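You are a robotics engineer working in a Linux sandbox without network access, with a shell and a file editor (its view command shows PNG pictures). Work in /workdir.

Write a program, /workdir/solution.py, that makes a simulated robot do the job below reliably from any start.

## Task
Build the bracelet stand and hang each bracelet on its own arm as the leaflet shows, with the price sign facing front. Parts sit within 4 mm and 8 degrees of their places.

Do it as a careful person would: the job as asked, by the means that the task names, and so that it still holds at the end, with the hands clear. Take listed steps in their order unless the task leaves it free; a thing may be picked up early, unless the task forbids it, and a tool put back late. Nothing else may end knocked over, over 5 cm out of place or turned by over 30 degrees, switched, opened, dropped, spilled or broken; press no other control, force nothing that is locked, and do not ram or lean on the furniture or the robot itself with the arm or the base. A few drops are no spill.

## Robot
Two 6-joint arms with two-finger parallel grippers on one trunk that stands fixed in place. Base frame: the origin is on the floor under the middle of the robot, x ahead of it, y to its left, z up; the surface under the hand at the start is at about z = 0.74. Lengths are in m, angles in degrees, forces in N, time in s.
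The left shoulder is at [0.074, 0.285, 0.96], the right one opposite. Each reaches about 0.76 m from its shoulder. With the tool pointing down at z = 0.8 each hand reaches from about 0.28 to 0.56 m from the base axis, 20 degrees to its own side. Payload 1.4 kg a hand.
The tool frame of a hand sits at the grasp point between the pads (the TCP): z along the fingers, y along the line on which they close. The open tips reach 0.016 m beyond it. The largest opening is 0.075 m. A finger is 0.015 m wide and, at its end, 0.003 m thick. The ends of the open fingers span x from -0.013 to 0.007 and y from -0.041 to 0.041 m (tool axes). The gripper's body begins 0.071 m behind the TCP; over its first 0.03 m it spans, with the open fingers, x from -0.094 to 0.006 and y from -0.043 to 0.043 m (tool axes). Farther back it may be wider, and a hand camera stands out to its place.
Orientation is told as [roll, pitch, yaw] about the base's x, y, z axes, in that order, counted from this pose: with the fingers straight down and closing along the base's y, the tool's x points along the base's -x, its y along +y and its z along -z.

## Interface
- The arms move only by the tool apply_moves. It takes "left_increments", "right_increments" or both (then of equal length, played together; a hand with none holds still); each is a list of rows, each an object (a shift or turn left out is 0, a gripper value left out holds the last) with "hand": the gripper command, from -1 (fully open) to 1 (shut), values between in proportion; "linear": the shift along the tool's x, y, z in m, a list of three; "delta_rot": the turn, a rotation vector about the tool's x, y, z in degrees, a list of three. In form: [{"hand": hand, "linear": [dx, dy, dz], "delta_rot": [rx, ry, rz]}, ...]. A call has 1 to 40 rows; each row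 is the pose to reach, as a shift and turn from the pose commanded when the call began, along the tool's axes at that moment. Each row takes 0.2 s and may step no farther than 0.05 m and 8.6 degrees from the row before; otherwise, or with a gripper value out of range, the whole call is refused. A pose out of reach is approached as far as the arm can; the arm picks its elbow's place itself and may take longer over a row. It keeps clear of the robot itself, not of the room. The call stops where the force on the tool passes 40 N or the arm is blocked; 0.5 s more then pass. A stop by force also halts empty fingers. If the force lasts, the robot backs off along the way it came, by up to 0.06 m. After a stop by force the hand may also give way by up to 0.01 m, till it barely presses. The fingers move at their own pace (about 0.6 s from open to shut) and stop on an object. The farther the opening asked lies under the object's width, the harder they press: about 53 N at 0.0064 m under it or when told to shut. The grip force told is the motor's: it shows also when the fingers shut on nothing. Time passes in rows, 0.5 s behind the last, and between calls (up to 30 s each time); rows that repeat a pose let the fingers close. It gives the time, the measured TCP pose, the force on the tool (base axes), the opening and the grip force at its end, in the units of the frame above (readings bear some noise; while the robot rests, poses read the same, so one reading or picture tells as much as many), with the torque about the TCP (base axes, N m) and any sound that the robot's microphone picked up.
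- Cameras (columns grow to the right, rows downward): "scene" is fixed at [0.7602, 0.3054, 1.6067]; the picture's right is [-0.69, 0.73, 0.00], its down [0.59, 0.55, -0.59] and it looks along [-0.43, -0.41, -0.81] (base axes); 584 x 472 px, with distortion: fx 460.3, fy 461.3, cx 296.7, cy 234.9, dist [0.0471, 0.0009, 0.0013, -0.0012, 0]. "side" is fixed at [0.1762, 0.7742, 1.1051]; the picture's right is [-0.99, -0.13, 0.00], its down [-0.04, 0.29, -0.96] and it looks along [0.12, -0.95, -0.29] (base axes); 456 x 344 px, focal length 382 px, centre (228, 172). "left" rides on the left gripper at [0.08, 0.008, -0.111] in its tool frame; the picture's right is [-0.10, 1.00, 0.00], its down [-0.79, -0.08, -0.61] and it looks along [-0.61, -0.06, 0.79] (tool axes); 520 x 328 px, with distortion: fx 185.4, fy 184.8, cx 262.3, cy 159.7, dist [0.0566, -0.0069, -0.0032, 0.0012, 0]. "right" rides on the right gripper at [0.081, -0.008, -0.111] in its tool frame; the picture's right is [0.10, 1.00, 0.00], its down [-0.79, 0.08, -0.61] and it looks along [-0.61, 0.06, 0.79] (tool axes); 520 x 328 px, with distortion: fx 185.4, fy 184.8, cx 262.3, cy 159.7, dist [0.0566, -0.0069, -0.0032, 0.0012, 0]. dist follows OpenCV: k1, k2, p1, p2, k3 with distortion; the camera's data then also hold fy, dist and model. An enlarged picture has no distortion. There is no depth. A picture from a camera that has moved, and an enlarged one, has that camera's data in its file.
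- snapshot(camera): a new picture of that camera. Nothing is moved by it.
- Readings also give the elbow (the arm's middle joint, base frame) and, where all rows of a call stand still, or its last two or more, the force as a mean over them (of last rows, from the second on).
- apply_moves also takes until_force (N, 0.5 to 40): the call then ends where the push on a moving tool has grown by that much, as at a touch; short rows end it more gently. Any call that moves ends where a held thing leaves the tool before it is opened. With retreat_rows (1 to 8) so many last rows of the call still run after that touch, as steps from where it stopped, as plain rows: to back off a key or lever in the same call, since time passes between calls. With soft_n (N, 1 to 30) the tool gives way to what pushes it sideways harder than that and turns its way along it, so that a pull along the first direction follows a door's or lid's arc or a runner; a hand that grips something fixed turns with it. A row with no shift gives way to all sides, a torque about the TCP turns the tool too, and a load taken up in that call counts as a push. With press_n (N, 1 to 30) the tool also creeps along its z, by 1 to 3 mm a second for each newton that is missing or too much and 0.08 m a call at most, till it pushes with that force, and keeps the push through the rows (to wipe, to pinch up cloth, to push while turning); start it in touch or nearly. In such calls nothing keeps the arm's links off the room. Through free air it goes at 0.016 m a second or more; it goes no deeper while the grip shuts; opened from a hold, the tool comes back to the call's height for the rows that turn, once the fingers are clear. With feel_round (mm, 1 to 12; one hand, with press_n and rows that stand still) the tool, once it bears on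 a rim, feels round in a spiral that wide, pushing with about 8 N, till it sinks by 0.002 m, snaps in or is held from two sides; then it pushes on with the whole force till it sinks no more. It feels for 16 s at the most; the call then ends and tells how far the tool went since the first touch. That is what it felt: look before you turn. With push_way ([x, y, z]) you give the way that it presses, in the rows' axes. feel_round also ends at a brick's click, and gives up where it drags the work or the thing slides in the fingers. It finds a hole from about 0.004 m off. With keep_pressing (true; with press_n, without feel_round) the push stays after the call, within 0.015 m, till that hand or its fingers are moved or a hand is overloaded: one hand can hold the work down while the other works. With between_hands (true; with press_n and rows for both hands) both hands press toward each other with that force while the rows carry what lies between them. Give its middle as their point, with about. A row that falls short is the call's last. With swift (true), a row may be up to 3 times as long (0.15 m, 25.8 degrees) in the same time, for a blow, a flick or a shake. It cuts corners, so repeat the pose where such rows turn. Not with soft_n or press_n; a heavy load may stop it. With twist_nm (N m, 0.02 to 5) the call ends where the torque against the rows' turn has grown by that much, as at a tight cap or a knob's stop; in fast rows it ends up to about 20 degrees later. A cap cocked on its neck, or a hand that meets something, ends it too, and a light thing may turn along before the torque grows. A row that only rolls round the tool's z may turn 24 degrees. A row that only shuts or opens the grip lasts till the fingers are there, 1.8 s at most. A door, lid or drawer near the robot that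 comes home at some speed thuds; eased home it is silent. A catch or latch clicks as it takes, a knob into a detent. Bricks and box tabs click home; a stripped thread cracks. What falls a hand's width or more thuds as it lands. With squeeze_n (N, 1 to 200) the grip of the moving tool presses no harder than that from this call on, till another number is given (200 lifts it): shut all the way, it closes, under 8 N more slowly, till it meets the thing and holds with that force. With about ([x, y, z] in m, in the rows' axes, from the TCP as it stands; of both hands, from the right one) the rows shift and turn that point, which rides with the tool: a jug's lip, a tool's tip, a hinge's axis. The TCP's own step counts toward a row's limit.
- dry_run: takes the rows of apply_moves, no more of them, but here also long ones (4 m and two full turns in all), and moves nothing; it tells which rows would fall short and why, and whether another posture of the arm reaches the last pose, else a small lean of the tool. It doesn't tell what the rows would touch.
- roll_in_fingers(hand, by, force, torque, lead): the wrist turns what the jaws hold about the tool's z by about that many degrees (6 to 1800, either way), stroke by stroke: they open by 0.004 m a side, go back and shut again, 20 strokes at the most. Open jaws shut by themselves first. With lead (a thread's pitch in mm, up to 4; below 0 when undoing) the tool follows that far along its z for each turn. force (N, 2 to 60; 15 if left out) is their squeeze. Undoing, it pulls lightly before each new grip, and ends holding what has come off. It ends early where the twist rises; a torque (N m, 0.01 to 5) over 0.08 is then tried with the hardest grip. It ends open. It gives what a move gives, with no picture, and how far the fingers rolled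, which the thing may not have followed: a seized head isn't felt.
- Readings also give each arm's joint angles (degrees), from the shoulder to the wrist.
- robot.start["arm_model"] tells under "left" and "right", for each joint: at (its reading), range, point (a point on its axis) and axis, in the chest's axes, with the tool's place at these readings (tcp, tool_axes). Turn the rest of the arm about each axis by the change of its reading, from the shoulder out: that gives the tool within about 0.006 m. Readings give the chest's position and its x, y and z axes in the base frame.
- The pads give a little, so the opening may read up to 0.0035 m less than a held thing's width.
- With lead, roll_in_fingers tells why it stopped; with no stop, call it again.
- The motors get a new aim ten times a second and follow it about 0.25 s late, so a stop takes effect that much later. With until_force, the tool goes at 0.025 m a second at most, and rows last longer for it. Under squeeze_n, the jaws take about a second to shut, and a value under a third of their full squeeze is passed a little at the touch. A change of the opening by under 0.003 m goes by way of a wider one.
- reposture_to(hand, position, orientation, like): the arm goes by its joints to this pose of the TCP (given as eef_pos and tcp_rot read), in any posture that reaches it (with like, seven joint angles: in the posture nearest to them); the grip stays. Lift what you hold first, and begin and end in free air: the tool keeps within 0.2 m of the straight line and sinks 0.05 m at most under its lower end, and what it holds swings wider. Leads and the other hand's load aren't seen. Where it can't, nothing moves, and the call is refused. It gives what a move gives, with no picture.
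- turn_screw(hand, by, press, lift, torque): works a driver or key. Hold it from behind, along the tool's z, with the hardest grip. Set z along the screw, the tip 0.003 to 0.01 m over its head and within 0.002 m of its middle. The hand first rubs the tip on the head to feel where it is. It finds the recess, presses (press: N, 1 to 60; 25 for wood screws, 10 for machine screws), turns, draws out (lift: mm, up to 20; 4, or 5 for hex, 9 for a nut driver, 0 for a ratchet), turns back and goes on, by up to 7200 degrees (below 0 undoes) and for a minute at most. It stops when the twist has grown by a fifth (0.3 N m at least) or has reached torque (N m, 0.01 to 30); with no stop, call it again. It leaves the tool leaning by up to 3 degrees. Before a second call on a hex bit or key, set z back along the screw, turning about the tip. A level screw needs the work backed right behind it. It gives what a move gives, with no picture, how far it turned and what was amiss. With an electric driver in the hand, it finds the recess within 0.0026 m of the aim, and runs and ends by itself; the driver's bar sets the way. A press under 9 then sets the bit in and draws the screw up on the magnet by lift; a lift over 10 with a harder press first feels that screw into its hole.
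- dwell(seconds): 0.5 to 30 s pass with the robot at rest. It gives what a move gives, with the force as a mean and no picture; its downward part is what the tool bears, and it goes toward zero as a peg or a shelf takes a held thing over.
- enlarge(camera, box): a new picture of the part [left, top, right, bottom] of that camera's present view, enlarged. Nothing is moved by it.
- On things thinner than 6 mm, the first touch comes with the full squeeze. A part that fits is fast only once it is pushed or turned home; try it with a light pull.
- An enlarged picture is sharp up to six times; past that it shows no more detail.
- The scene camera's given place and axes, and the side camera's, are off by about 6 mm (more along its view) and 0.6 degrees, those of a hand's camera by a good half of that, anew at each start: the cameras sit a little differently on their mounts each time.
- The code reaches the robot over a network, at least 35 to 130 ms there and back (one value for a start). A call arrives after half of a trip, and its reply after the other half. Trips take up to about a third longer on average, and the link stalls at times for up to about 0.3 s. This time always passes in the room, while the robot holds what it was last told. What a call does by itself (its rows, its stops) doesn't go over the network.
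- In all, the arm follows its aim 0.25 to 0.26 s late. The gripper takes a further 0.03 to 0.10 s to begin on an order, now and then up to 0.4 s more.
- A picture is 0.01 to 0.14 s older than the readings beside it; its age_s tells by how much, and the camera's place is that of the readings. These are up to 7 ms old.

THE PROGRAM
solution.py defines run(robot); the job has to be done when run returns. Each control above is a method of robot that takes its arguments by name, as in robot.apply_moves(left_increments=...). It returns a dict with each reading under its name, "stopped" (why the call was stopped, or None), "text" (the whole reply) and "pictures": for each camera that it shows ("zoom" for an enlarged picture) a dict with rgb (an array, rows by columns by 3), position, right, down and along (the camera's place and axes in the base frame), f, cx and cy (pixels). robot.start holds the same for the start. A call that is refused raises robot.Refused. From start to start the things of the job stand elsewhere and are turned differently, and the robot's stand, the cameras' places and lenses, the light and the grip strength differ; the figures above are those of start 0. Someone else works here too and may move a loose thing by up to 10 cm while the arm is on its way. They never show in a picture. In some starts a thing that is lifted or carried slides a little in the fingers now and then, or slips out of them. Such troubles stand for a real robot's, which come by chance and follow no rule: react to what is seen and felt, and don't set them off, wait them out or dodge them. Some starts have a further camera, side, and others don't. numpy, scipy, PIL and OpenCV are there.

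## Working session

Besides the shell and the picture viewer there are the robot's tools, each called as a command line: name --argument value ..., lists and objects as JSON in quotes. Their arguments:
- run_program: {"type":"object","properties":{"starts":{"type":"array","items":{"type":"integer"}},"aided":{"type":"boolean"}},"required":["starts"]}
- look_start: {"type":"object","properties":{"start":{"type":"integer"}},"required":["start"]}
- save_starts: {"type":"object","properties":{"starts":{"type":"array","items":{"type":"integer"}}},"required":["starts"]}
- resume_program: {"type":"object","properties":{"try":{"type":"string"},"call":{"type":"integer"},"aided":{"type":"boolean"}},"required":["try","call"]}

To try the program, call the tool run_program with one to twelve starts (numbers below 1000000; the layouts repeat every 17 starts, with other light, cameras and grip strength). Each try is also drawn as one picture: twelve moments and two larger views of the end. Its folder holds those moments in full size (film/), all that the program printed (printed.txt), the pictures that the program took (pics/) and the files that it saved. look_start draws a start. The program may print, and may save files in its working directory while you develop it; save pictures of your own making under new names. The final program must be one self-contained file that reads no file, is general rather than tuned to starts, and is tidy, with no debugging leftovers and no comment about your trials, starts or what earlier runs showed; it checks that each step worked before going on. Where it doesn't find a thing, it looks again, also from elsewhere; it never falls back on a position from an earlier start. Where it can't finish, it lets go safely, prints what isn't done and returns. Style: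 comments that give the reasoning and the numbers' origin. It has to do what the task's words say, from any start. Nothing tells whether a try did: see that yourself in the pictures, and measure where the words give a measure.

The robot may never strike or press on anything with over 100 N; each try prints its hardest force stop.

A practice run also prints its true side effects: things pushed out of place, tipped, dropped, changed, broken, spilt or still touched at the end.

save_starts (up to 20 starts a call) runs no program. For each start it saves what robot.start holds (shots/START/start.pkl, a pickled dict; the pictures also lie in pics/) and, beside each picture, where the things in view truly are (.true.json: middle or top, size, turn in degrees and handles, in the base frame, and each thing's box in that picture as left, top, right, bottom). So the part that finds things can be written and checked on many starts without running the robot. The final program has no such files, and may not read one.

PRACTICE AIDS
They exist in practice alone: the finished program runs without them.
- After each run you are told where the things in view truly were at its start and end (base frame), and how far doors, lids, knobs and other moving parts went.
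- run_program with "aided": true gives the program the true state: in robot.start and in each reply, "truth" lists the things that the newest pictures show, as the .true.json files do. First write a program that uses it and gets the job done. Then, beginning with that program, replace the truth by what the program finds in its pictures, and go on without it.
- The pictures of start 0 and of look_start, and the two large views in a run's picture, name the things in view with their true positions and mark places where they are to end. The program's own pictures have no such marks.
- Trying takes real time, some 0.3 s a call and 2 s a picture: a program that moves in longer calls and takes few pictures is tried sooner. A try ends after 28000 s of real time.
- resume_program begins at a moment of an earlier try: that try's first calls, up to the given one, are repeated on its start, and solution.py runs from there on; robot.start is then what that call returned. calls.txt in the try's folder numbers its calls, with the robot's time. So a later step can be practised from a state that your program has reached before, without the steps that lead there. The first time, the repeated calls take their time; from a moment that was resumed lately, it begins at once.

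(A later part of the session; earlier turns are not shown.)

run_program --starts '[255,256,257,258,259,260,261,262,263,264,265,266]' --aided false

```text
start 255: the program ran to its end; ended at 1466 s after 612 calls; force stops 0; side effects: none; picture: runs/046_start255/film.png
truly, at the start (base frame, m): stand base middle [0.278, -0.158, 0.753], turned -104.0 degrees; short post middle [0.593, -0.492, 0.785], turned 150.0 degrees; linen bracelet bar middle [0.361, 0.088, 0.756], turned -60.0 degrees; medium post middle [0.394, -0.343, 0.818], turned -91.0 degrees; linen bracelet bar middle [0.381, 0.259, 0.756], turned -1.0 degrees; tall post middle [0.39, -0.483, 0.846], turned -91.0 degrees; linen bracelet bar middle [0.498, -0.082, 0.756], turned 93.0 degrees; red stone bracelet middle [0.231, -0.444, 0.786], turned -91.0 degrees; orange stone bracelet middle [0.228, 0.093, 0.786], turned -77.0 degrees; green stone bracelet middle [0.215, 0.146, 0.786], turned -77.0 degrees; black stone bracelet middle [0.232, -0.334, 0.786], turned -91.0 degrees; blue stone bracelet middle [0.232, -0.389, 0.786], turned -91.0 degrees; pink stone bracelet middle [0.241, 0.037, 0.786], turned -77.0 degrees; bracelet price sign middle [0.325, -0.372, 0.779], turned -91.0 degrees; ring cone middle [0.336, -0.548, 0.776], turned 177.0 degrees; parts block middle [0.359, -0.418, 0.752], turned -91.0 degrees
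truly, at the end (base frame, m): stand base middle [0.315, -0.155, 0.753], turned -105.0 degrees; short post middle [0.272, -0.143, 0.793], turned -105.0 degrees; linen bracelet bar middle [0.272, -0.143, 0.836], turned -105.0 degrees; medium post middle [0.344, -0.162, 0.82], turned -105.0 degrees; linen bracelet bar middle [0.344, -0.162, 0.891], turned -105.0 degrees; tall post middle [0.416, -0.181, 0.848], turned -105.0 degrees; linen bracelet bar middle [0.416, -0.181, 0.946], turned 75.0 degrees; red stone bracelet middle [0.285, -0.093, 0.824], turned -104.0 degrees; orange stone bracelet middle [0.259, -0.193, 0.824], turned -105.0 degrees; green stone bracelet middle [0.358, -0.11, 0.879], turned -104.0 degrees; black stone bracelet middle [0.331, -0.213, 0.879], turned -105.0 degrees; blue stone bracelet middle [0.43, -0.131, 0.934], turned -105.0 degrees; pink stone bracelet middle [0.403, -0.231, 0.934], turned -104.0 degrees; bracelet price sign middle [0.222, -0.084, 0.781], turned -105.0 degrees; ring cone middle [0.196, -0.181, 0.79], turned -122.0 degrees; bracelet holder middle [0.232, -0.391, 0.754], turned -91.0 degrees
The stand is built and the bracelets hang on it.

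start 256: the program ran to its end; ended at 1782 s after 715 calls; force stops 0; side effects: none; picture: runs/046_start256/film.png
truly, at the start (base frame, m): stand base middle [0.476, 0.041, 0.753], turned 87.0 degrees; short post middle [0.292, -0.088, 0.785], turned 7.0 degrees; linen bracelet bar middle [0.465, 0.258, 0.756], turned -93.0 degrees; medium post middle [0.602, -0.174, 0.818], turned -75.0 degrees; linen bracelet bar middle [0.527, 0.256, 0.756], turned 93.0 degrees; tall post middle [0.638, -0.31, 0.846], turned -75.0 degrees; linen bracelet bar middle [0.606, 0.28, 0.756], turned -75.0 degrees; red stone bracelet middle [0.439, -0.23, 0.786], turned -78.0 degrees; orange stone bracelet middle [0.372, 0.323, 0.786], turned -77.0 degrees; green stone bracelet middle [0.359, 0.377, 0.786], turned -77.0 degrees; black stone bracelet middle [0.417, -0.122, 0.786], turned -78.0 degrees; blue stone bracelet middle [0.428, -0.176, 0.786], turned -78.0 degrees; pink stone bracelet middle [0.385, 0.267, 0.786], turned -77.0 degrees; bracelet price sign middle [0.544, -0.221, 0.779], turned -75.0 degrees; ring cone middle [0.28, -0.269, 0.776], turned 105.0 degrees; bracelet holder middle [0.372, 0.322, 0.754], turned -77.0 degrees
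truly, at the end (base frame, m): stand base middle [0.476, 0.041, 0.753], turned 87.0 degrees; short post middle [0.521, 0.038, 0.793], turned 86.0 degrees; linen bracelet bar middle [0.371, 0.047, 0.946], turned -94.0 degrees; medium post middle [0.446, 0.043, 0.82], turned -94.0 degrees; linen bracelet bar middle [0.446, 0.043, 0.891], turned 86.0 degrees; tall post middle [0.371, 0.047, 0.848], turned -4.0 degrees; linen bracelet bar middle [0.521, 0.038, 0.836], turned -94.0 degrees; red stone bracelet middle [0.517, -0.014, 0.824], turned 86.0 degrees; orange stone bracelet middle [0.525, 0.091, 0.824], turned -93.0 degrees; green stone bracelet middle [0.442, -0.01, 0.879], turned -94.0 degrees; black stone bracelet middle [0.45, 0.096, 0.879], turned -93.0 degrees; blue stone bracelet middle [0.367, -0.004, 0.934], turned -94.0 degrees; pink stone bracelet middle [0.374, 0.099, 0.934], turned -94.0 degrees; bracelet price sign middle [0.581, -0.011, 0.781], turned 86.0 degrees; ring cone middle [0.587, 0.089, 0.79], turned 107.0 degrees; bracelet holder middle [0.38, 0.322, 0.754], turned -77.0 degrees
Trying again: right arm: pose out of reach
The stand is built and the bracelets hang on it.

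start 257: the program ran to its end; ended at 1186 s after 547 calls; force stops 0; side effects: none; picture: runs/046_start257/film.png
truly, at the start (base frame, m): stand base middle [0.311, -0.024, 0.753], turned -90.0 degrees; short post middle [0.347, -0.238, 0.785], turned -173.0 degrees; linen bracelet bar middle [0.398, 0.225, 0.756], turned -86.0 degrees; medium post middle [0.522, -0.231, 0.818], turned -93.0 degrees; linen bracelet bar middle [0.539, 0.028, 0.756], turned 93.0 degrees; tall post middle [0.514, -0.371, 0.846], turned -93.0 degrees; linen bracelet bar middle [0.471, 0.207, 0.756], turned 96.0 degrees; red stone bracelet middle [0.236, -0.369, 0.786], turned -78.0 degrees; orange stone bracelet middle [0.246, 0.222, 0.786], turned -89.0 degrees; green stone bracelet middle [0.245, 0.277, 0.786], turned -89.0 degrees; black stone bracelet middle [0.212, -0.262, 0.786], turned -78.0 degrees; blue stone bracelet middle [0.224, -0.315, 0.786], turned -78.0 degrees; pink stone bracelet middle [0.247, 0.165, 0.786], turned -89.0 degrees; bracelet price sign middle [0.452, -0.257, 0.779], turned -93.0 degrees; ring cone middle [0.596, -0.202, 0.776], turned 135.0 degrees; bracelet holder middle [0.246, 0.221, 0.754], turned -89.0 degrees
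truly, at the end (base frame, m): stand base middle [0.311, -0.024, 0.753], turned -90.0 degrees; short post middle [0.266, -0.024, 0.793], turned -90.0 degrees; linen bracelet bar middle [0.266, -0.024, 0.836], turned 90.0 degrees; medium post middle [0.341, -0.024, 0.82], turned -90.0 degrees; linen bracelet bar middle [0.416, -0.025, 0.946], turned 90.0 degrees; tall post middle [0.416, -0.025, 0.848], turned -90.0 degrees; linen bracelet bar middle [0.341, -0.024, 0.891], turned 91.0 degrees; red stone bracelet middle [0.266, 0.027, 0.824], turned -91.0 degrees; orange stone bracelet middle [0.266, -0.075, 0.824], turned -91.0 degrees; green stone bracelet middle [0.341, 0.027, 0.879], turned -89.0 degrees; black stone bracelet middle [0.342, -0.075, 0.879], turned -89.0 degrees; blue stone bracelet middle [0.416, 0.025, 0.934], turned -90.0 degrees; pink stone bracelet middle [0.416, -0.076, 0.934], turned -89.0 degrees; bracelet price sign middle [0.203, 0.021, 0.781], turned -90.0 degrees; ring cone middle [0.203, -0.079, 0.79], turned -134.0 degrees; bracelet holder middle [0.224, -0.316, 0.754], turned -78.0 degrees
The stand is built and the bracelets hang on it.

start 258: the program ran to its end; ended at 1194 s after 519 calls; force stops 0; side effects: none; picture: runs/046_start258/film.png
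truly, at the start (base frame, m): stand base middle [0.349, -0.124, 0.753], turned -96.0 degrees; short post middle [0.666, -0.325, 0.785], turned -137.0 degrees; linen bracelet bar middle [0.399, 0.131, 0.756], turned -90.0 degrees; medium post middle [0.469, -0.301, 0.818], turned -97.0 degrees; linen bracelet bar middle [0.452, 0.212, 0.756], turned 92.0 degrees; tall post middle [0.451, -0.44, 0.846], turned -97.0 degrees; linen bracelet bar middle [0.517, 0.218, 0.756], turned -88.0 degrees; red stone bracelet middle [0.258, -0.402, 0.786], turned -87.0 degrees; orange stone bracelet middle [0.268, 0.095, 0.786], turned -81.0 degrees; green stone bracelet middle [0.259, 0.149, 0.786], turned -81.0 degrees; black stone bracelet middle [0.252, -0.292, 0.786], turned -87.0 degrees; blue stone bracelet middle [0.255, -0.347, 0.786], turned -87.0 degrees; pink stone bracelet middle [0.278, 0.038, 0.786], turned -81.0 degrees; bracelet price sign middle [0.397, -0.322, 0.779], turned -97.0 degrees; ring cone middle [0.595, -0.289, 0.776], turned -143.0 degrees; bracelet holder middle [0.255, -0.349, 0.754], turned -87.0 degrees
truly, at the end (base frame, m): stand base middle [0.349, -0.124, 0.753], turned -96.0 degrees; short post middle [0.304, -0.12, 0.793], turned -96.0 degrees; linen bracelet bar middle [0.304, -0.12, 0.836], turned -96.0 degrees; medium post middle [0.379, -0.127, 0.82], turned -95.0 degrees; linen bracelet bar middle [0.379, -0.127, 0.891], turned 85.0 degrees; tall post middle [0.453, -0.134, 0.848], turned -96.0 degrees; linen bracelet bar middle [0.453, -0.134, 0.946], turned -96.0 degrees; red stone bracelet middle [0.309, -0.068, 0.824], turned -95.0 degrees; orange stone bracelet middle [0.299, -0.172, 0.824], turned -95.0 degrees; green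 stone bracelet middle [0.384, -0.075, 0.879], turned -93.0 degrees; black stone bracelet middle [0.374, -0.179, 0.879], turned -95.0 degrees; blue stone bracelet middle [0.458, -0.083, 0.934], turned -95.0 degrees; pink stone bracelet middle [0.448, -0.187, 0.934], turned -96.0 degrees; bracelet price sign middle [0.246, -0.069, 0.781], turned -96.0 degrees; ring cone middle [0.236, -0.168, 0.79], turned -72.0 degrees; bracelet holder middle [0.255, -0.349, 0.754], turned -87.0 degrees
The stand is built and the bracelets hang on it.

start 259: the program ran to its end; ended at 1184 s after 529 calls; force stops 0; side effects: none; picture: runs/046_start259/film.png
truly, at the start (base frame, m): stand base middle [0.373, -0.04, 0.753], turned -98.0 degrees; short post middle [0.592, -0.12, 0.785], turned 94.0 degrees; linen bracelet bar middle [0.423, 0.193, 0.756], turned -88.0 degrees; medium post middle [0.553, -0.27, 0.818], turned -103.0 degrees; linen bracelet bar middle [0.492, 0.222, 0.756], turned -82.0 degrees; tall post middle [0.521, -0.407, 0.846], turned -103.0 degrees; linen bracelet bar middle [0.591, 0.087, 0.756], turned -88.0 degrees; red stone bracelet middle [0.336, -0.367, 0.786], turned -68.0 degrees; orange stone bracelet middle [0.319, 0.223, 0.786], turned -70.0 degrees; green stone bracelet middle [0.3, 0.275, 0.786], turned -70.0 degrees; black stone bracelet middle [0.294, -0.265, 0.786], turned -68.0 degrees; blue stone bracelet middle [0.315, -0.316, 0.786], turned -68.0 degrees; pink stone bracelet middle [0.338, 0.169, 0.786], turned -70.0 degrees; bracelet price sign middle [0.48, -0.284, 0.779], turned -103.0 degrees; ring cone middle [0.64, -0.279, 0.776], turned 77.0 degrees; bracelet holder middle [0.319, 0.222, 0.754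], turned -70.0 degrees
truly, at the end (base frame, m): stand base middle [0.373, -0.04, 0.753], turned -98.0 degrees; short post middle [0.328, -0.033, 0.793], turned 82.0 degrees; linen bracelet bar middle [0.328, -0.033, 0.836], turned 82.0 degrees; medium post middle [0.402, -0.044, 0.82], turned -98.0 degrees; linen bracelet bar middle [0.403, -0.044, 0.891], turned -98.0 degrees; tall post middle [0.477, -0.055, 0.848], turned -98.0 degrees; linen bracelet bar middle [0.477, -0.055, 0.946], turned -98.0 degrees; red stone bracelet middle [0.336, 0.019, 0.824], turned -98.0 degrees; orange stone bracelet middle [0.321, -0.083, 0.824], turned -98.0 degrees; green stone bracelet middle [0.409, 0.006, 0.879], turned -97.0 degrees; black stone bracelet middle [0.396, -0.095, 0.879], turned -98.0 degrees; blue stone bracelet middle [0.484, -0.004, 0.934], turned -98.0 degrees; pink stone bracelet middle [0.47, -0.107, 0.934], turned -98.0 degrees; bracelet price sign middle [0.272, 0.021, 0.781], turned -98.0 degrees; ring cone middle [0.258, -0.078, 0.79], turned 123.0 degrees; bracelet holder middle [0.316, -0.317, 0.754], turned -68.0 degrees
The stand is built and the bracelets hang on it.

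start 260: the program ran to its end; ended at 1333 s after 563 calls; force stops 0; side effects: none; picture: runs/046_start260/film.png
truly, at the start (base frame, m): stand base middle [0.476, -0.159, 0.753], turned -83.0 degrees; short post middle [0.46, -0.317, 0.785], turned -179.0 degrees; linen bracelet bar middle [0.45, 0.086, 0.756], turned -97.0 degrees; medium post middle [0.59, -0.361, 0.818], turned -86.0 degrees; linen bracelet bar middle [0.534, 0.106, 0.756], turned -88.0 degrees; tall post middle [0.601, -0.501, 0.846], turned -86.0 degrees; linen bracelet bar middle [0.617, 0.105, 0.756], turned -89.0 degrees; red stone bracelet middle [0.353, -0.43, 0.786], turned -108.0 degrees; orange stone bracelet middle [0.336, 0.08, 0.786], turned -70.0 degrees; green stone bracelet middle [0.317, 0.132, 0.786], turned -70.0 degrees; black stone bracelet middle [0.386, -0.326, 0.786], turned -108.0 degrees; blue stone bracelet middle [0.37, -0.378, 0.786], turned -108.0 degrees; pink stone bracelet middle [0.356, 0.026, 0.786], turned -70.0 degrees; bracelet price sign middle [0.525, -0.396, 0.779], turned -86.0 degrees; ring cone middle [0.635, -0.418, 0.776], turned 85.0 degrees; bracelet holder middle [0.336, 0.079, 0.754], turned -70.0 degrees
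truly, at the end (base frame, m): stand base middle [0.476, -0.159, 0.753], turned -83.0 degrees; short post middle [0.431, -0.164, 0.793], turned -173.0 degrees; linen bracelet bar middle [0.431, -0.164, 0.836], turned -83.0 degrees; medium post middle [0.506, -0.155, 0.82], turned -83.0 degrees; linen bracelet bar middle [0.506, -0.155, 0.891], turned -83.0 degrees; tall post middle [0.58, -0.146, 0.848], turned -83.0 degrees; linen bracelet bar middle [0.58, -0.146, 0.946], turned -83.0 degrees; red stone bracelet middle [0.425, -0.112, 0.824], turned -83.0 degrees; orange stone bracelet middle [0.438, -0.215, 0.824], turned -83.0 degrees; green stone bracelet middle [0.5, -0.101, 0.879], turned -82.0 degrees; black stone bracelet middle [0.512, -0.206, 0.879], turned -83.0 degrees; blue stone bracelet middle [0.574, -0.092, 0.934], turned -82.0 degrees; pink stone bracelet middle [0.586, -0.197, 0.934], turned -83.0 degrees; bracelet price sign middle [0.363, -0.128, 0.781], turned -83.0 degrees; ring cone middle [0.376, -0.227, 0.79], turned 73.0 degrees; bracelet holder middle [0.369, -0.379, 0.754], turned -108.0 degrees
The stand is built and the bracelets hang on it.

start 261: the program ran to its end; ended at 1733 s after 699 calls; force stops 0; side effects: none; picture: runs/046_start261/film.png
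truly, at the start (base frame, m): stand base middle [0.317, -0.002, 0.753], turned -89.0 degrees; short post middle [0.324, -0.321, 0.785], turned -62.0 degrees; linen bracelet bar middle [0.56, 0.147, 0.756], turned 92.0 degrees; medium post middle [0.628, -0.18, 0.818], turned -112.0 degrees; linen bracelet bar middle [0.353, 0.204, 0.756], turned -82.0 degrees; tall post middle [0.574, -0.309, 0.846], turned -112.0 degrees; linen bracelet bar middle [0.503, 0.147, 0.756], turned -91.0 degrees; red stone bracelet middle [0.216, -0.279, 0.786], turned -101.0 degrees; orange stone bracelet middle [0.24, 0.239, 0.786], turned -90.0 degrees; green stone bracelet middle [0.24, 0.294, 0.786], turned -90.0 degrees; black stone bracelet middle [0.237, -0.171, 0.786], turned -101.0 degrees; blue stone bracelet middle [0.226, -0.225, 0.786], turned -101.0 degrees; pink stone bracelet middle [0.241, 0.181, 0.786], turned -90.0 degrees; bracelet price sign middle [0.553, -0.181, 0.779], turned -112.0 degrees; ring cone middle [0.551, -0.098, 0.776], turned -109.0 degrees; bracelet holder middle [0.24, 0.238, 0.754], turned -90.0 degrees
truly, at the end (base frame, m): stand base middle [0.317, -0.002, 0.753], turned -89.0 degrees; short post middle [0.272, -0.002, 0.793], turned 91.0 degrees; linen bracelet bar middle [0.422, 0.0, 0.946], turned 91.0 degrees; medium post middle [0.347, -0.001, 0.82], turned -89.0 degrees; linen bracelet bar middle [0.271, -0.002, 0.836], turned -89.0 degrees; tall post middle [0.422, 0.0, 0.848], turned -89.0 degrees; linen bracelet bar middle [0.347, -0.001, 0.891], turned -89.0 degrees; red stone bracelet middle [0.271, 0.049, 0.824], turned -89.0 degrees; orange stone bracelet middle [0.272, -0.053, 0.824], turned -90.0 degrees; green stone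 bracelet middle [0.346, 0.05, 0.879], turned -89.0 degrees; black stone bracelet middle [0.347, -0.053, 0.879], turned -89.0 degrees; blue stone bracelet middle [0.42, 0.052, 0.934], turned -88.0 degrees; pink stone bracelet middle [0.423, -0.051, 0.934], turned -88.0 degrees; bracelet price sign middle [0.208, 0.041, 0.781], turned -89.0 degrees; ring cone middle [0.21, -0.058, 0.79], turned -163.0 degrees; bracelet holder middle [0.24, 0.237, 0.754], turned -90.0 degrees
Trying again: the bar is not in its place
Trying again: the cone is not in its place
The stand is built and the bracelets hang on it.

start 262: the program ran to its end; ended at 1243 s after 533 calls; force stops 0; side effects: none; picture: runs/046_start262/film.png
truly, at the start (base frame, m): stand base middle [0.506, -0.15, 0.753], turned -96.0 degrees; short post middle [0.55, -0.567, 0.785], turned 143.0 degrees; linen bracelet bar middle [0.547, 0.079, 0.756], turned -74.0 degrees; medium post middle [0.644, -0.33, 0.818], turned -97.0 degrees; linen bracelet bar middle [0.342, 0.185, 0.756], turned 84.0 degrees; tall post middle [0.627, -0.469, 0.846], turned -97.0 degrees; linen bracelet bar middle [0.686, 0.097, 0.756], turned 71.0 degrees; red stone bracelet middle [0.455, -0.428, 0.786], turned -80.0 degrees; orange stone bracelet middle [0.427, 0.101, 0.786], turned -92.0 degrees; green stone bracelet middle [0.429, 0.156, 0.786], turned -92.0 degrees; black stone bracelet middle [0.436, -0.319, 0.786], turned -80.0 degrees; blue stone bracelet middle [0.445, -0.374, 0.786], turned -80.0 degrees; pink stone bracelet middle [0.425, 0.044, 0.786], turned -92.0 degrees; bracelet price sign middle [0.573, -0.351, 0.779], turned -97.0 degrees; ring cone middle [0.448, -0.498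, 0.776], turned -129.0 degrees; bracelet holder middle [0.427, 0.1, 0.754], turned -92.0 degrees
truly, at the end (base frame, m): stand base middle [0.506, -0.15, 0.753], turned -96.0 degrees; short post middle [0.461, -0.145, 0.793], turned 174.0 degrees; linen bracelet bar middle [0.536, -0.153, 0.891], turned -96.0 degrees; medium post middle [0.535, -0.153, 0.82], turned -96.0 degrees; linen bracelet bar middle [0.461, -0.145, 0.836], turned 84.0 degrees; tall post middle [0.61, -0.161, 0.848], turned -97.0 degrees; linen bracelet bar middle [0.61, -0.161, 0.946], turned -97.0 degrees; red stone bracelet middle [0.466, -0.093, 0.824], turned -96.0 degrees; orange stone bracelet middle [0.455, -0.196, 0.824], turned -97.0 degrees; green stone bracelet middle [0.541, -0.1, 0.879], turned -95.0 degrees; black stone bracelet middle [0.53, -0.204, 0.879], turned -96.0 degrees; blue stone bracelet middle [0.616, -0.11, 0.934], turned -97.0 degrees; pink stone bracelet middle [0.604, -0.213, 0.934], turned -97.0 degrees; bracelet price sign middle [0.403, -0.093, 0.781], turned -97.0 degrees; ring cone middle [0.393, -0.193, 0.79], turned -172.0 degrees; bracelet holder middle [0.446, -0.374, 0.754], turned -80.0 degrees
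The stand is built and the bracelets hang on it.

start 263: the program ran to its end; ended at 1657 s after 703 calls; force stops 0; side effects: none; picture: runs/046_start263/film.png
truly, at the start (base frame, m): stand base middle [0.466, -0.098, 0.753], turned -88.0 degrees; short post middle [0.725, -0.495, 0.785], turned 77.0 degrees; linen bracelet bar middle [0.452, 0.151, 0.756], turned -96.0 degrees; medium post middle [0.536, -0.337, 0.818], turned -79.0 degrees; linen bracelet bar middle [0.529, 0.113, 0.756], turned -80.0 degrees; tall post middle [0.562, -0.475, 0.846], turned -79.0 degrees; linen bracelet bar middle [0.606, 0.169, 0.756], turned 85.0 degrees; red stone bracelet middle [0.361, -0.369, 0.786], turned -96.0 degrees; orange stone bracelet middle [0.352, 0.178, 0.786], turned -91.0 degrees; green stone bracelet middle [0.352, 0.233, 0.786], turned -91.0 degrees; black stone bracelet middle [0.374, -0.26, 0.786], turned -96.0 degrees; blue stone bracelet middle [0.368, -0.315, 0.786], turned -96.0 degrees; pink stone bracelet middle [0.351, 0.12, 0.786], turned -91.0 degrees; bracelet price sign middle [0.475, -0.379, 0.779], turned -79.0 degrees; ring cone middle [0.652, -0.372, 0.776], turned -80.0 degrees; bracelet holder middle [0.352, 0.176, 0.754], turned -91.0 degrees
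truly, at the end (base frame, m): stand base middle [0.466, -0.098, 0.753], turned -88.0 degrees; short post middle [0.421, -0.099, 0.793], turned 92.0 degrees; linen bracelet bar middle [0.421, -0.099, 0.836], turned -88.0 degrees; medium post middle [0.495, -0.097, 0.82], turned -88.0 degrees; linen bracelet bar middle [0.495, -0.097, 0.891], turned -88.0 degrees; tall post middle [0.571, -0.094, 0.848], turned -87.0 degrees; linen bracelet bar middle [0.57, -0.094, 0.946], turned -87.0 degrees; red stone bracelet middle [0.419, -0.048, 0.824], turned -88.0 degrees; orange stone bracelet middle [0.422, -0.151, 0.824], turned -89.0 degrees; green stone bracelet middle [0.494, -0.045, 0.879], turned -89.0 degrees; black stone bracelet middle [0.497, -0.148, 0.879], turned -88.0 degrees; blue stone bracelet middle [0.568, -0.042, 0.934], turned -87.0 degrees; pink stone bracelet middle [0.573, -0.146, 0.934], turned -87.0 degrees; bracelet price sign middle [0.356, -0.056, 0.781], turned -88.0 degrees; ring cone middle [0.359, -0.156, 0.79], turned -65.0 degrees; bracelet holder middle [0.367, -0.316, 0.754], turned -96.0 degrees
Trying again: the sign does not enter its joint
The stand is built and the bracelets hang on it.

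start 264: the program ran to its end; ended at 1305 s after 559 calls; force stops 0; side effects: none; picture: runs/046_start264/film.png
truly, at the start (base frame, m): stand base middle [0.388, -0.011, 0.753], turned -79.0 degrees; short post middle [0.426, -0.277, 0.785], turned 124.0 degrees; linen bracelet bar middle [0.426, 0.267, 0.756], turned -93.0 degrees; medium post middle [0.604, -0.212, 0.818], turned -108.0 degrees; linen bracelet bar middle [0.497, 0.271, 0.756], turned -101.0 degrees; tall post middle [0.561, -0.345, 0.846], turned -108.0 degrees; linen bracelet bar middle [0.591, 0.128, 0.756], turned 79.0 degrees; red stone bracelet middle [0.307, -0.32, 0.786], turned -69.0 degrees; orange stone bracelet middle [0.331, 0.227, 0.786], turned -96.0 degrees; green stone bracelet middle [0.337, 0.282, 0.786], turned -96.0 degrees; black stone bracelet middle [0.267, -0.217, 0.786], turned -69.0 degrees; blue stone bracelet middle [0.287, -0.269, 0.786], turned -69.0 degrees; pink stone bracelet middle [0.325, 0.17, 0.786], turned -96.0 degrees; bracelet price sign middle [0.53, -0.219, 0.779], turned -108.0 degrees; ring cone middle [0.394, -0.374, 0.776], turned -26.0 degrees; bracelet holder middle [0.331, 0.226, 0.754], turned -96.0 degrees
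truly, at the end (base frame, m): stand base middle [0.388, -0.011, 0.753], turned -79.0 degrees; short post middle [0.344, -0.019, 0.793], turned -169.0 degrees; linen bracelet bar middle [0.344, -0.019, 0.836], turned 101.0 degrees; medium post middle [0.418, -0.005, 0.82], turned -79.0 degrees; linen bracelet bar middle [0.418, -0.005, 0.891], turned 101.0 degrees; tall post middle [0.492, 0.009, 0.848], turned -79.0 degrees; linen bracelet bar middle [0.492, 0.009, 0.946], turned 101.0 degrees; red stone bracelet middle [0.334, 0.031, 0.824], turned -79.0 degrees; orange stone bracelet middle [0.354, -0.07, 0.824], turned -79.0 degrees; green stone bracelet middle [0.408, 0.046, 0.879], turned -79.0 degrees; black stone bracelet middle [0.427, -0.054, 0.879], turned -79.0 degrees; blue stone bracelet middle [0.482, 0.061, 0.934], turned -79.0 degrees; pink stone bracelet middle [0.501, -0.041, 0.934], turned -79.0 degrees; bracelet price sign middle [0.274, 0.013, 0.781], turned -80.0 degrees; ring cone middle [0.293, -0.085, 0.79], turned 28.0 degrees; bracelet holder middle [0.288, -0.27, 0.754], turned -69.0 degrees
The stand is built and the bracelets hang on it.

start 265: the program ran to its end; ended at 1225 s after 536 calls; force stops 0; side effects: none; picture: runs/046_start265/film.png
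truly, at the start (base frame, m): stand base middle [0.423, -0.02, 0.753], turned -86.0 degrees; short post middle [0.25, -0.251, 0.785], turned -147.0 degrees; linen bracelet bar middle [0.397, 0.253, 0.756], turned -84.0 degrees; medium post middle [0.54, -0.275, 0.818], turned -113.0 degrees; linen bracelet bar middle [0.466, 0.242, 0.756], turned -84.0 degrees; tall post middle [0.485, -0.404, 0.846], turned -113.0 degrees; linen bracelet bar middle [0.552, 0.208, 0.756], turned 70.0 degrees; red stone bracelet middle [0.325, -0.304, 0.786], turned -89.0 degrees; orange stone bracelet middle [0.28, 0.235, 0.786], turned -98.0 degrees; green stone bracelet middle [0.288, 0.289, 0.786], turned -98.0 degrees; black stone bracelet middle [0.324, -0.194, 0.786], turned -89.0 degrees; blue stone bracelet middle [0.325, -0.249, 0.786], turned -89.0 degrees; pink stone bracelet middle [0.272, 0.178, 0.786], turned -98.0 degrees; bracelet price sign middle [0.466, -0.276, 0.779], turned -113.0 degrees; ring cone middle [0.441, -0.231, 0.776], turned 105.0 degrees; bracelet holder middle [0.28, 0.233, 0.754], turned -98.0 degrees
truly, at the end (base frame, m): stand base middle [0.423, -0.02, 0.753], turned -86.0 degrees; short post middle [0.378, -0.023, 0.793], turned -86.0 degrees; linen bracelet bar middle [0.378, -0.024, 0.836], turned -86.0 degrees; medium post middle [0.452, -0.018, 0.82], turned -86.0 degrees; linen bracelet bar middle [0.452, -0.018, 0.891], turned -86.0 degrees; tall post middle [0.527, -0.012, 0.848], turned -86.0 degrees; linen bracelet bar middle [0.527, -0.012, 0.946], turned -86.0 degrees; red stone bracelet middle [0.374, 0.028, 0.824], turned -86.0 degrees; orange stone bracelet middle [0.381, -0.074, 0.824], turned -86.0 degrees; green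 stone bracelet middle [0.449, 0.036, 0.879], turned -85.0 degrees; black stone bracelet middle [0.456, -0.07, 0.879], turned -86.0 degrees; blue stone bracelet middle [0.523, 0.039, 0.934], turned -85.0 degrees; pink stone bracelet middle [0.531, -0.063, 0.934], turned -86.0 degrees; bracelet price sign middle [0.311, 0.017, 0.781], turned -86.0 degrees; ring cone middle [0.319, -0.083, 0.79], turned -162.0 degrees; bracelet holder middle [0.325, -0.25, 0.754], turned -89.0 degrees
The stand is built and the bracelets hang on it.

start 266: the program ran to its end; ended at 1893 s after 822 calls; force stops 0; side effects: none; picture: runs/046_start266/film.png
truly, at the start (base frame, m): stand base middle [0.467, -0.113, 0.753], turned 82.0 degrees; short post middle [0.477, -0.401, 0.785], turned -10.0 degrees; linen bracelet bar middle [0.339, 0.211, 0.756], turned -89.0 degrees; medium post middle [0.613, -0.311, 0.818], turned -73.0 degrees; linen bracelet bar middle [0.539, 0.147, 0.756], turned -93.0 degrees; tall post middle [0.654, -0.445, 0.846], turned -73.0 degrees; linen bracelet bar middle [0.623, 0.129, 0.756], turned 94.0 degrees; red stone bracelet middle [0.346, -0.413, 0.786], turned -91.0 degrees; orange stone bracelet middle [0.448, 0.187, 0.786], turned -94.0 degrees; green stone bracelet middle [0.452, 0.242, 0.786], turned -94.0 degrees; black stone bracelet middle [0.349, -0.303, 0.786], turned -91.0 degrees; blue stone bracelet middle [0.348, -0.358, 0.786], turned -91.0 degrees; pink stone bracelet middle [0.443, 0.129, 0.786], turned -94.0 degrees; bracelet price sign middle [0.556, -0.359, 0.779], turned -73.0 degrees; ring cone middle [0.443, -0.28, 0.776], turned 98.0 degrees; bracelet holder middle [0.448, 0.186, 0.754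], turned -94.0 degrees
truly, at the end (base frame, m): stand base middle [0.467, -0.113, 0.753], turned 82.0 degrees; short post middle [0.511, -0.119, 0.793], turned -8.0 degrees; linen bracelet bar middle [0.363, -0.098, 0.946], turned -98.0 degrees; medium post middle [0.437, -0.109, 0.82], turned -98.0 degrees; linen bracelet bar middle [0.437, -0.109, 0.891], turned -98.0 degrees; tall post middle [0.363, -0.098, 0.848], turned -8.0 degrees; linen bracelet bar middle [0.511, -0.12, 0.836], turned 83.0 degrees; red stone bracelet middle [0.505, -0.17, 0.824], turned -98.0 degrees; orange stone bracelet middle [0.517, -0.069, 0.824], turned 83.0 degrees; green stone bracelet middle [0.43, -0.159, 0.879], turned 82.0 degrees; black stone bracelet middle [0.444, -0.059, 0.879], turned -98.0 degrees; blue stone bracelet middle [0.355, -0.149, 0.934], turned -99.0 degrees; pink stone bracelet middle [0.37, -0.048, 0.934], turned -98.0 degrees; bracelet price sign middle [0.567, -0.173, 0.781], turned 82.0 degrees; ring cone middle [0.581, -0.074, 0.79], turned 108.0 degrees; bracelet holder middle [0.348, -0.359, 0.754], turned -91.0 degrees
Trying again: right arm: pose out of reach
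Trying again: right arm: pose out of reach
Trying again: right arm: pose out of reach
The stand is built and the bracelets hang on it.
```

```bash
cd /workdir; cat > /tmp/e46.txt <<'EOF'
255 : stand base middle [0.315, -0.155, 0.753], turned -105.0 degrees; short post middle [0.272, -0.143, 0.793], turned -105.0 degrees; linen bracelet bar middle [0.272, -0.143, 0.836], turned -105.0 degrees; medium post middle [0.344, -0.162, 0.82], turned -105.0 degrees; linen bracelet bar middle [0.344, -0.162, 0.891], turned -105.0 degrees; tall post middle [0.416, -0.181, 0.848], turned -105.0 degrees; linen bracelet bar middle [0.416, -0.181, 0.946], turned 75.0 degrees; red stone bracelet middle [0.285, -0.093, 0.824], turned -104.0 degrees; orange stone bracelet middle [0.259, -0.193, 0.824], turned -105.0 degrees; green stone bracelet middle [0.358, -0.11, 0.879], turned -104.0 degrees; black stone bracelet middle [0.331, -0.213, 0.879], turned -105.0 degrees; blue stone bracelet middle [0.43, -0.131, 0.934], turned -105.0 degrees; pink stone bracelet middle [0.403, -0.231, 0.934], turned -104.0 degrees; bracelet price sign middle [0.222, -0.084, 0.781], turned -105.0 degrees; ring cone middle [0.196, -0.181, 0.79], turned -122.0 degrees
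256 : stand base middle [0.476, 0.041, 0.753], turned 87.0 degrees; short post middle [0.521, 0.038, 0.793], turned 86.0 degrees; linen bracelet bar middle [0.371, 0.047, 0.946], turned -94.0 degrees; medium post middle [0.446, 0.043, 0.82], turned -94.0 degrees; linen bracelet bar middle [0.446, 0.043, 0.891], turned 86.0 degrees; tall post middle [0.371, 0.047, 0.848], turned -4.0 degrees; linen bracelet bar middle [0.521, 0.038, 0.836], turned -94.0 degrees; red stone bracelet middle [0.517, -0.014, 0.824], turned 86.0 degrees; orange stone bracelet middle [0.525, 0.091, 0.824], turned -93.0 degrees; green stone bracelet middle [0.442, -0.01, 0.879], turned -94.0 degrees; black stone bracelet middle [0.45, 0.096, 0.879], turned -93.0 degrees; blue stone bracelet middle [0.367, -0.004, 0.934], turned -94.0 degrees; pink stone bracelet middle [0.374, 0.099, 0.934], turned -94.0 degrees; bracelet price sign middle [0.581, -0.011, 0.781], turned 86.0 degrees; ring cone middle [0.587, 0.089, 0.79], turned 107.0 degrees
257 : stand base middle [0.311, -0.024, 0.753], turned -90.0 degrees; short post middle [0.266, -0.024, 0.793], turned -90.0 degrees; linen bracelet bar middle [0.266, -0.024, 0.836], turned 90.0 degrees; medium post middle [0.341, -0.024, 0.82], turned -90.0 degrees; linen bracelet bar middle [0.416, -0.025, 0.946], turned 90.0 degrees; tall post middle [0.416, -0.025, 0.848], turned -90.0 degrees; linen bracelet bar middle [0.341, -0.024, 0.891], turned 91.0 degrees; red stone bracelet middle [0.266, 0.027, 0.824], turned -91.0 degrees; orange stone bracelet middle [0.266, -0.075, 0.824], turned -91.0 degrees; green stone bracelet middle [0.341, 0.027, 0.879], turned -89.0 degrees; black stone bracelet middle [0.342, -0.075, 0.879], turned -89.0 degrees; blue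 stone bracelet middle [0.416, 0.025, 0.934], turned -90.0 degrees; pink stone bracelet middle [0.416, -0.076, 0.934], turned -89.0 degrees; bracelet price sign middle [0.203, 0.021, 0.781], turned -90.0 degrees; ring cone middle [0.203, -0.079, 0.79], turned -134.0 degrees
258 : stand base middle [0.349, -0.124, 0.753], turned -96.0 degrees; short post middle [0.304, -0.12, 0.793], turned -96.0 degrees; linen bracelet bar middle [0.304, -0.12, 0.836], turned -96.0 degrees; medium post middle [0.379, -0.127, 0.82], turned -95.0 degrees; linen bracelet bar middle [0.379, -0.127, 0.891], turned 85.0 degrees; tall post middle [0.453, -0.134, 0.848], turned -96.0 degrees; linen bracelet bar middle [0.453, -0.134, 0.946], turned -96.0 degrees; red stone bracelet middle [0.309, -0.068, 0.824], turned -95.0 degrees; orange stone bracelet middle [0.299, -0.172, 0.824], turned -95.0 degrees; green stone bracelet middle [0.384, -0.075, 0.879], turned -93.0 degrees; black stone bracelet middle [0.374, -0.179, 0.879], turned -95.0 degrees; blue stone bracelet middle [0.458, -0.083, 0.934], turned -95.0 degrees; pink stone bracelet middle [0.448, -0.187, 0.934], turned -96.0 degrees; bracelet price sign middle [0.246, -0.069, 0.781], turned -96.0 degrees; ring cone middle [0.236, -0.168, 0.79], turned -72.0 degrees
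259 : stand base middle [0.373, -0.04, 0.753], turned -98.0 degrees; short post middle [0.328, -0.033, 0.793], turned 82.0 degrees; linen bracelet bar middle [0.328, -0.033, 0.836], turned 82.0 degrees; medium post middle [0.402, -0.044, 0.82], turned -98.0 degrees; linen bracelet bar middle [0.403, -0.044, 0.891], turned -98.0 degrees; tall post middle [0.477, -0.055, 0.848], turned -98.0 degrees; linen bracelet bar middle [0.477, -0.055, 0.946], turned -98.0 degrees; red stone bracelet middle [0.336, 0.019, 0.824], turned -98.0 degrees; orange stone bracelet middle [0.321, -0.083, 0.824], turned -98.0 degrees; green stone bracelet middle [0.409, 0.006, 0.879], turned -97.0 degrees; black stone bracelet middle [0.396, -0.095, 0.879], turned -98.0 degrees; blue stone bracelet middle [0.484, -0.004, 0.934], turned -98.0 degrees; pink stone bracelet middle [0.47, -0.107, 0.934], turned -98.0 degrees; bracelet price sign middle [0.272, 0.021, 0.781], turned -98.0 degrees; ring cone middle [0.258, -0.078, 0.79], turned 123.0 degrees
260 : stand base middle [0.476, -0.159, 0.753], turned -83.0 degrees; short post middle [0.431, -0.164, 0.793], turned -173.0 degrees; linen bracelet bar middle [0.431, -0.164, 0.836], turned -83.0 degrees; medium post middle [0.506, -0.155, 0.82], turned -83.0 degrees; linen bracelet bar middle [0.506, -0.155, 0.891], turned -83.0 degrees; tall post middle [0.58, -0.146, 0.848], turned -83.0 degrees; linen bracelet bar middle [0.58, -0.146, 0.946], turned -83.0 degrees; red stone bracelet middle [0.425, -0.112, 0.824], turned -83.0 degrees; orange stone bracelet middle [0.438, -0.215, 0.824], turned -83.0 degrees; green stone bracelet middle [0.5, -0.101, 0.879], turned -82.0 degrees; black stone bracelet middle [0.512, -0.206, 0.879], turned -83.0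 degrees; blue stone bracelet middle [0.574, -0.092, 0.934], turned -82.0 degrees; pink stone bracelet middle [0.586, -0.197, 0.934], turned -83.0 degrees; bracelet price sign middle [0.363, -0.128, 0.781], turned -83.0 degrees; ring cone middle [0.376, -0.227, 0.79], turned 73.0 degrees
261 : stand base middle [0.317, -0.002, 0.753], turned -89.0 degrees; short post middle [0.272, -0.002, 0.793], turned 91.0 degrees; linen bracelet bar middle [0.422, 0.0, 0.946], turned 91.0 degrees; medium post middle [0.347, -0.001, 0.82], turned -89.0 degrees; linen bracelet bar middle [0.271, -0.002, 0.836], turned -89.0 degrees; tall post middle [0.422, 0.0, 0.848], turned -89.0 degrees; linen bracelet bar middle [0.347, -0.001, 0.891], turned -89.0 degrees; red stone bracelet middle [0.271, 0.049, 0.824], turned -89.0 degrees; orange stone bracelet middle [0.272, -0.053, 0.824], turned -90.0 degrees; green stone bracelet middle [0.346, 0.05, 0.879], turned -89.0 degrees; black stone bracelet middle [0.347, -0.053, 0.879], turned -89.0 degrees; blue stone bracelet middle [0.42, 0.052, 0.934], turned -88.0 degrees; pink stone bracelet middle [0.423, -0.051, 0.934], turned -88.0 degrees; bracelet price sign middle [0.208, 0.041, 0.781], turned -89.0 degrees; ring cone middle [0.21, -0.058, 0.79], turned -163.0 degrees
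262 : stand base middle [0.506, -0.15, 0.753], turned -96.0 degrees; short post middle [0.461, -0.145, 0.793], turned 174.0 degrees; linen bracelet bar middle [0.536, -0.153, 0.891], turned -96.0 degrees; medium post middle [0.535, -0.153, 0.82], turned -96.0 degrees; linen bracelet bar middle [0.461, -0.145, 0.836], turned 84.0 degrees; tall post middle [0.61, -0.161, 0.848], turned -97.0 degrees; linen bracelet bar middle [0.61, -0.161, 0.946], turned -97.0 degrees; red stone bracelet middle [0.466, -0.093, 0.824], turned -96.0 degrees; orange stone bracelet middle [0.455, -0.196, 0.824], turned -97.0 degrees; green stone bracelet middle [0.541, -0.1, 0.879], turned -95.0 degrees; black stone bracelet middle [0.53, -0.204, 0.879], turned -96.0 degrees; blue stone bracelet middle [0.616, -0.11, 0.934], turned -97.0 degrees; pink stone bracelet middle [0.604, -0.213, 0.934], turned -97.0 degrees; bracelet price sign middle [0.403, -0.093, 0.781], turned -97.0 degrees; ring cone middle [0.393, -0.193, 0.79], turned -172.0 degrees
263 : stand base middle [0.466, -0.098, 0.753], turned -88.0 degrees; short post middle [0.421, -0.099, 0.793], turned 92.0 degrees; linen bracelet bar middle [0.421, -0.099, 0.836], turned -88.0 degrees; medium post middle [0.495, -0.097, 0.82], turned -88.0 degrees; linen bracelet bar middle [0.495, -0.097, 0.891], turned -88.0 degrees; tall post middle [0.571, -0.094, 0.848], turned -87.0 degrees; linen bracelet bar middle [0.57, -0.094, 0.946], turned -87.0 degrees; red stone bracelet middle [0.419, -0.048, 0.824], turned -88.0 degrees; orange stone bracelet middle [0.422, -0.151, 0.824], turned -89.0 degrees; green stone bracelet middle [0.494, -0.045, 0.879], turned -89.0 degrees; black stone bracelet middle [0.497, -0.148, 0.879], turned -88.0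 degrees; blue stone bracelet middle [0.568, -0.042, 0.934], turned -87.0 degrees; pink stone bracelet middle [0.573, -0.146, 0.934], turned -87.0 degrees; bracelet price sign middle [0.356, -0.056, 0.781], turned -88.0 degrees; ring cone middle [0.359, -0.156, 0.79], turned -65.0 degrees
264 : stand base middle [0.388, -0.011, 0.753], turned -79.0 degrees; short post middle [0.344, -0.019, 0.793], turned -169.0 degrees; linen bracelet bar middle [0.344, -0.019, 0.836], turned 101.0 degrees; medium post middle [0.418, -0.005, 0.82], turned -79.0 degrees; linen bracelet bar middle [0.418, -0.005, 0.891], turned 101.0 degrees; tall post middle [0.492, 0.009, 0.848], turned -79.0 degrees; linen bracelet bar middle [0.492, 0.009, 0.946], turned 101.0 degrees; red stone bracelet middle [0.334, 0.031, 0.824], turned -79.0 degrees; orange stone bracelet middle [0.354, -0.07, 0.824], turned -79.0 degrees; green stone bracelet middle [0.408, 0.046, 0.879], turned -79.0 degrees; black stone bracelet middle [0.427, -0.054, 0.879], turned -79.0 degrees; blue stone bracelet middle [0.482, 0.061, 0.934], turned -79.0 degrees; pink stone bracelet middle [0.501, -0.041, 0.934], turned -79.0 degrees; bracelet price sign middle [0.274, 0.013, 0.781], turned -80.0 degrees; ring cone middle [0.293, -0.085, 0.79], turned 28.0 degrees
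265 : stand base middle [0.423, -0.02, 0.753], turned -86.0 degrees; short post middle [0.378, -0.023, 0.793], turned -86.0 degrees; linen bracelet bar middle [0.378, -0.024, 0.836], turned -86.0 degrees; medium post middle [0.452, -0.018, 0.82], turned -86.0 degrees; linen bracelet bar middle [0.452, -0.018, 0.891], turned -86.0 degrees; tall post middle [0.527, -0.012, 0.848], turned -86.0 degrees; linen bracelet bar middle [0.527, -0.012, 0.946], turned -86.0 degrees; red stone bracelet middle [0.374, 0.028, 0.824], turned -86.0 degrees; orange stone bracelet middle [0.381, -0.074, 0.824], turned -86.0 degrees; green stone bracelet middle [0.449, 0.036, 0.879], turned -85.0 degrees; black stone bracelet middle [0.456, -0.07, 0.879], turned -86.0 degrees; blue stone bracelet middle [0.523, 0.039, 0.934], turned -85.0 degrees; pink stone bracelet middle [0.531, -0.063, 0.934], turned -86.0 degrees; bracelet price sign middle [0.311, 0.017, 0.781], turned -86.0 degrees; ring cone middle [0.319, -0.083, 0.79], turned -162.0 degrees
266 : stand base middle [0.467, -0.113, 0.753], turned 82.0 degrees; short post middle [0.511, -0.119, 0.793], turned -8.0 degrees; linen bracelet bar middle [0.363, -0.098, 0.946], turned -98.0 degrees; medium post middle [0.437, -0.109, 0.82], turned -98.0 degrees; linen bracelet bar middle [0.437, -0.109, 0.891], turned -98.0 degrees; tall post middle [0.363, -0.098, 0.848], turned -8.0 degrees; linen bracelet bar middle [0.511, -0.12, 0.836], turned 83.0 degrees; red stone bracelet middle [0.505, -0.17, 0.824], turned -98.0 degrees; orange stone bracelet middle [0.517, -0.069, 0.824], turned 83.0 degrees; green stone bracelet middle [0.43, -0.159, 0.879], turned 82.0 degrees; black stone bracelet middle [0.444, -0.059, 0.879], turned -98.0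 degrees; blue stone bracelet middle [0.355, -0.149, 0.934], turned -99.0 degrees; pink stone bracelet middle [0.37, -0.048, 0.934], turned -98.0 degrees; bracelet price sign middle [0.567, -0.173, 0.781], turned 82.0 degrees; ring cone middle [0.581, -0.074, 0.79], turned 108.0 degrees
EOF
python dev/end.py /tmp/e46.txt; for s in 256 261 263 266; do echo == $s; cat runs/046_start$s/printed.txt; done; head -5 runs/046_start261/calls.txt; grep -i -c 'thud\|left the tool\|slip' runs/046_start*/calls.txt
```

```text
255 ok worst 2.7 mm 1 deg
256 ok worst 2.8 mm 1 deg
257 ok worst 3.2 mm 1 deg
258 ok worst 1.6 mm 3 deg
259 ok worst 2.2 mm 1 deg
260 ok worst 3.2 mm 1 deg
261 ok worst 1.8 mm 1 deg
262 ok worst 1.5 mm 1 deg
263 ok worst 1.3 mm 1 deg
264 ok worst 2.6 mm 1 deg
265 ok worst 2.2 mm 1 deg
266 ok worst 3.0 mm 1 deg
== 256
Trying again: right arm: pose out of reach
The stand is built and the bracelets hang on it.
== 261
Trying again: the bar is not in its place
Trying again: the cone is not in its place
The stand is built and the bracelets hang on it.
== 263
Trying again: the sign does not enter its joint
The stand is built and the bracelets hang on it.
== 266
Trying again: right arm: pose out of reach
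Trying again: right arm: pose out of reach
Trying again: right arm: pose out of reach
The stand is built and the bracelets hang on it.
1 2.6 s apply_moves
2 2.6 s enlarge
3 9.1 s apply_moves
4 11.6 s apply_moves
5 11.7 s enlarge
runs/046_start255/calls.txt:0
runs/046_start256/calls.txt:0
runs/046_start257/calls.txt:0
runs/046_start258/calls.txt:0
runs/046_start259/calls.txt:0
runs/046_start260/calls.txt:0
runs/046_start261/calls.txt:0
runs/046_start262/calls.txt:0
runs/046_start263/calls.txt:0
runs/046_start264/calls.txt:0
runs/046_start265/calls.txt:0
runs/046_start266/calls.txt:0
```

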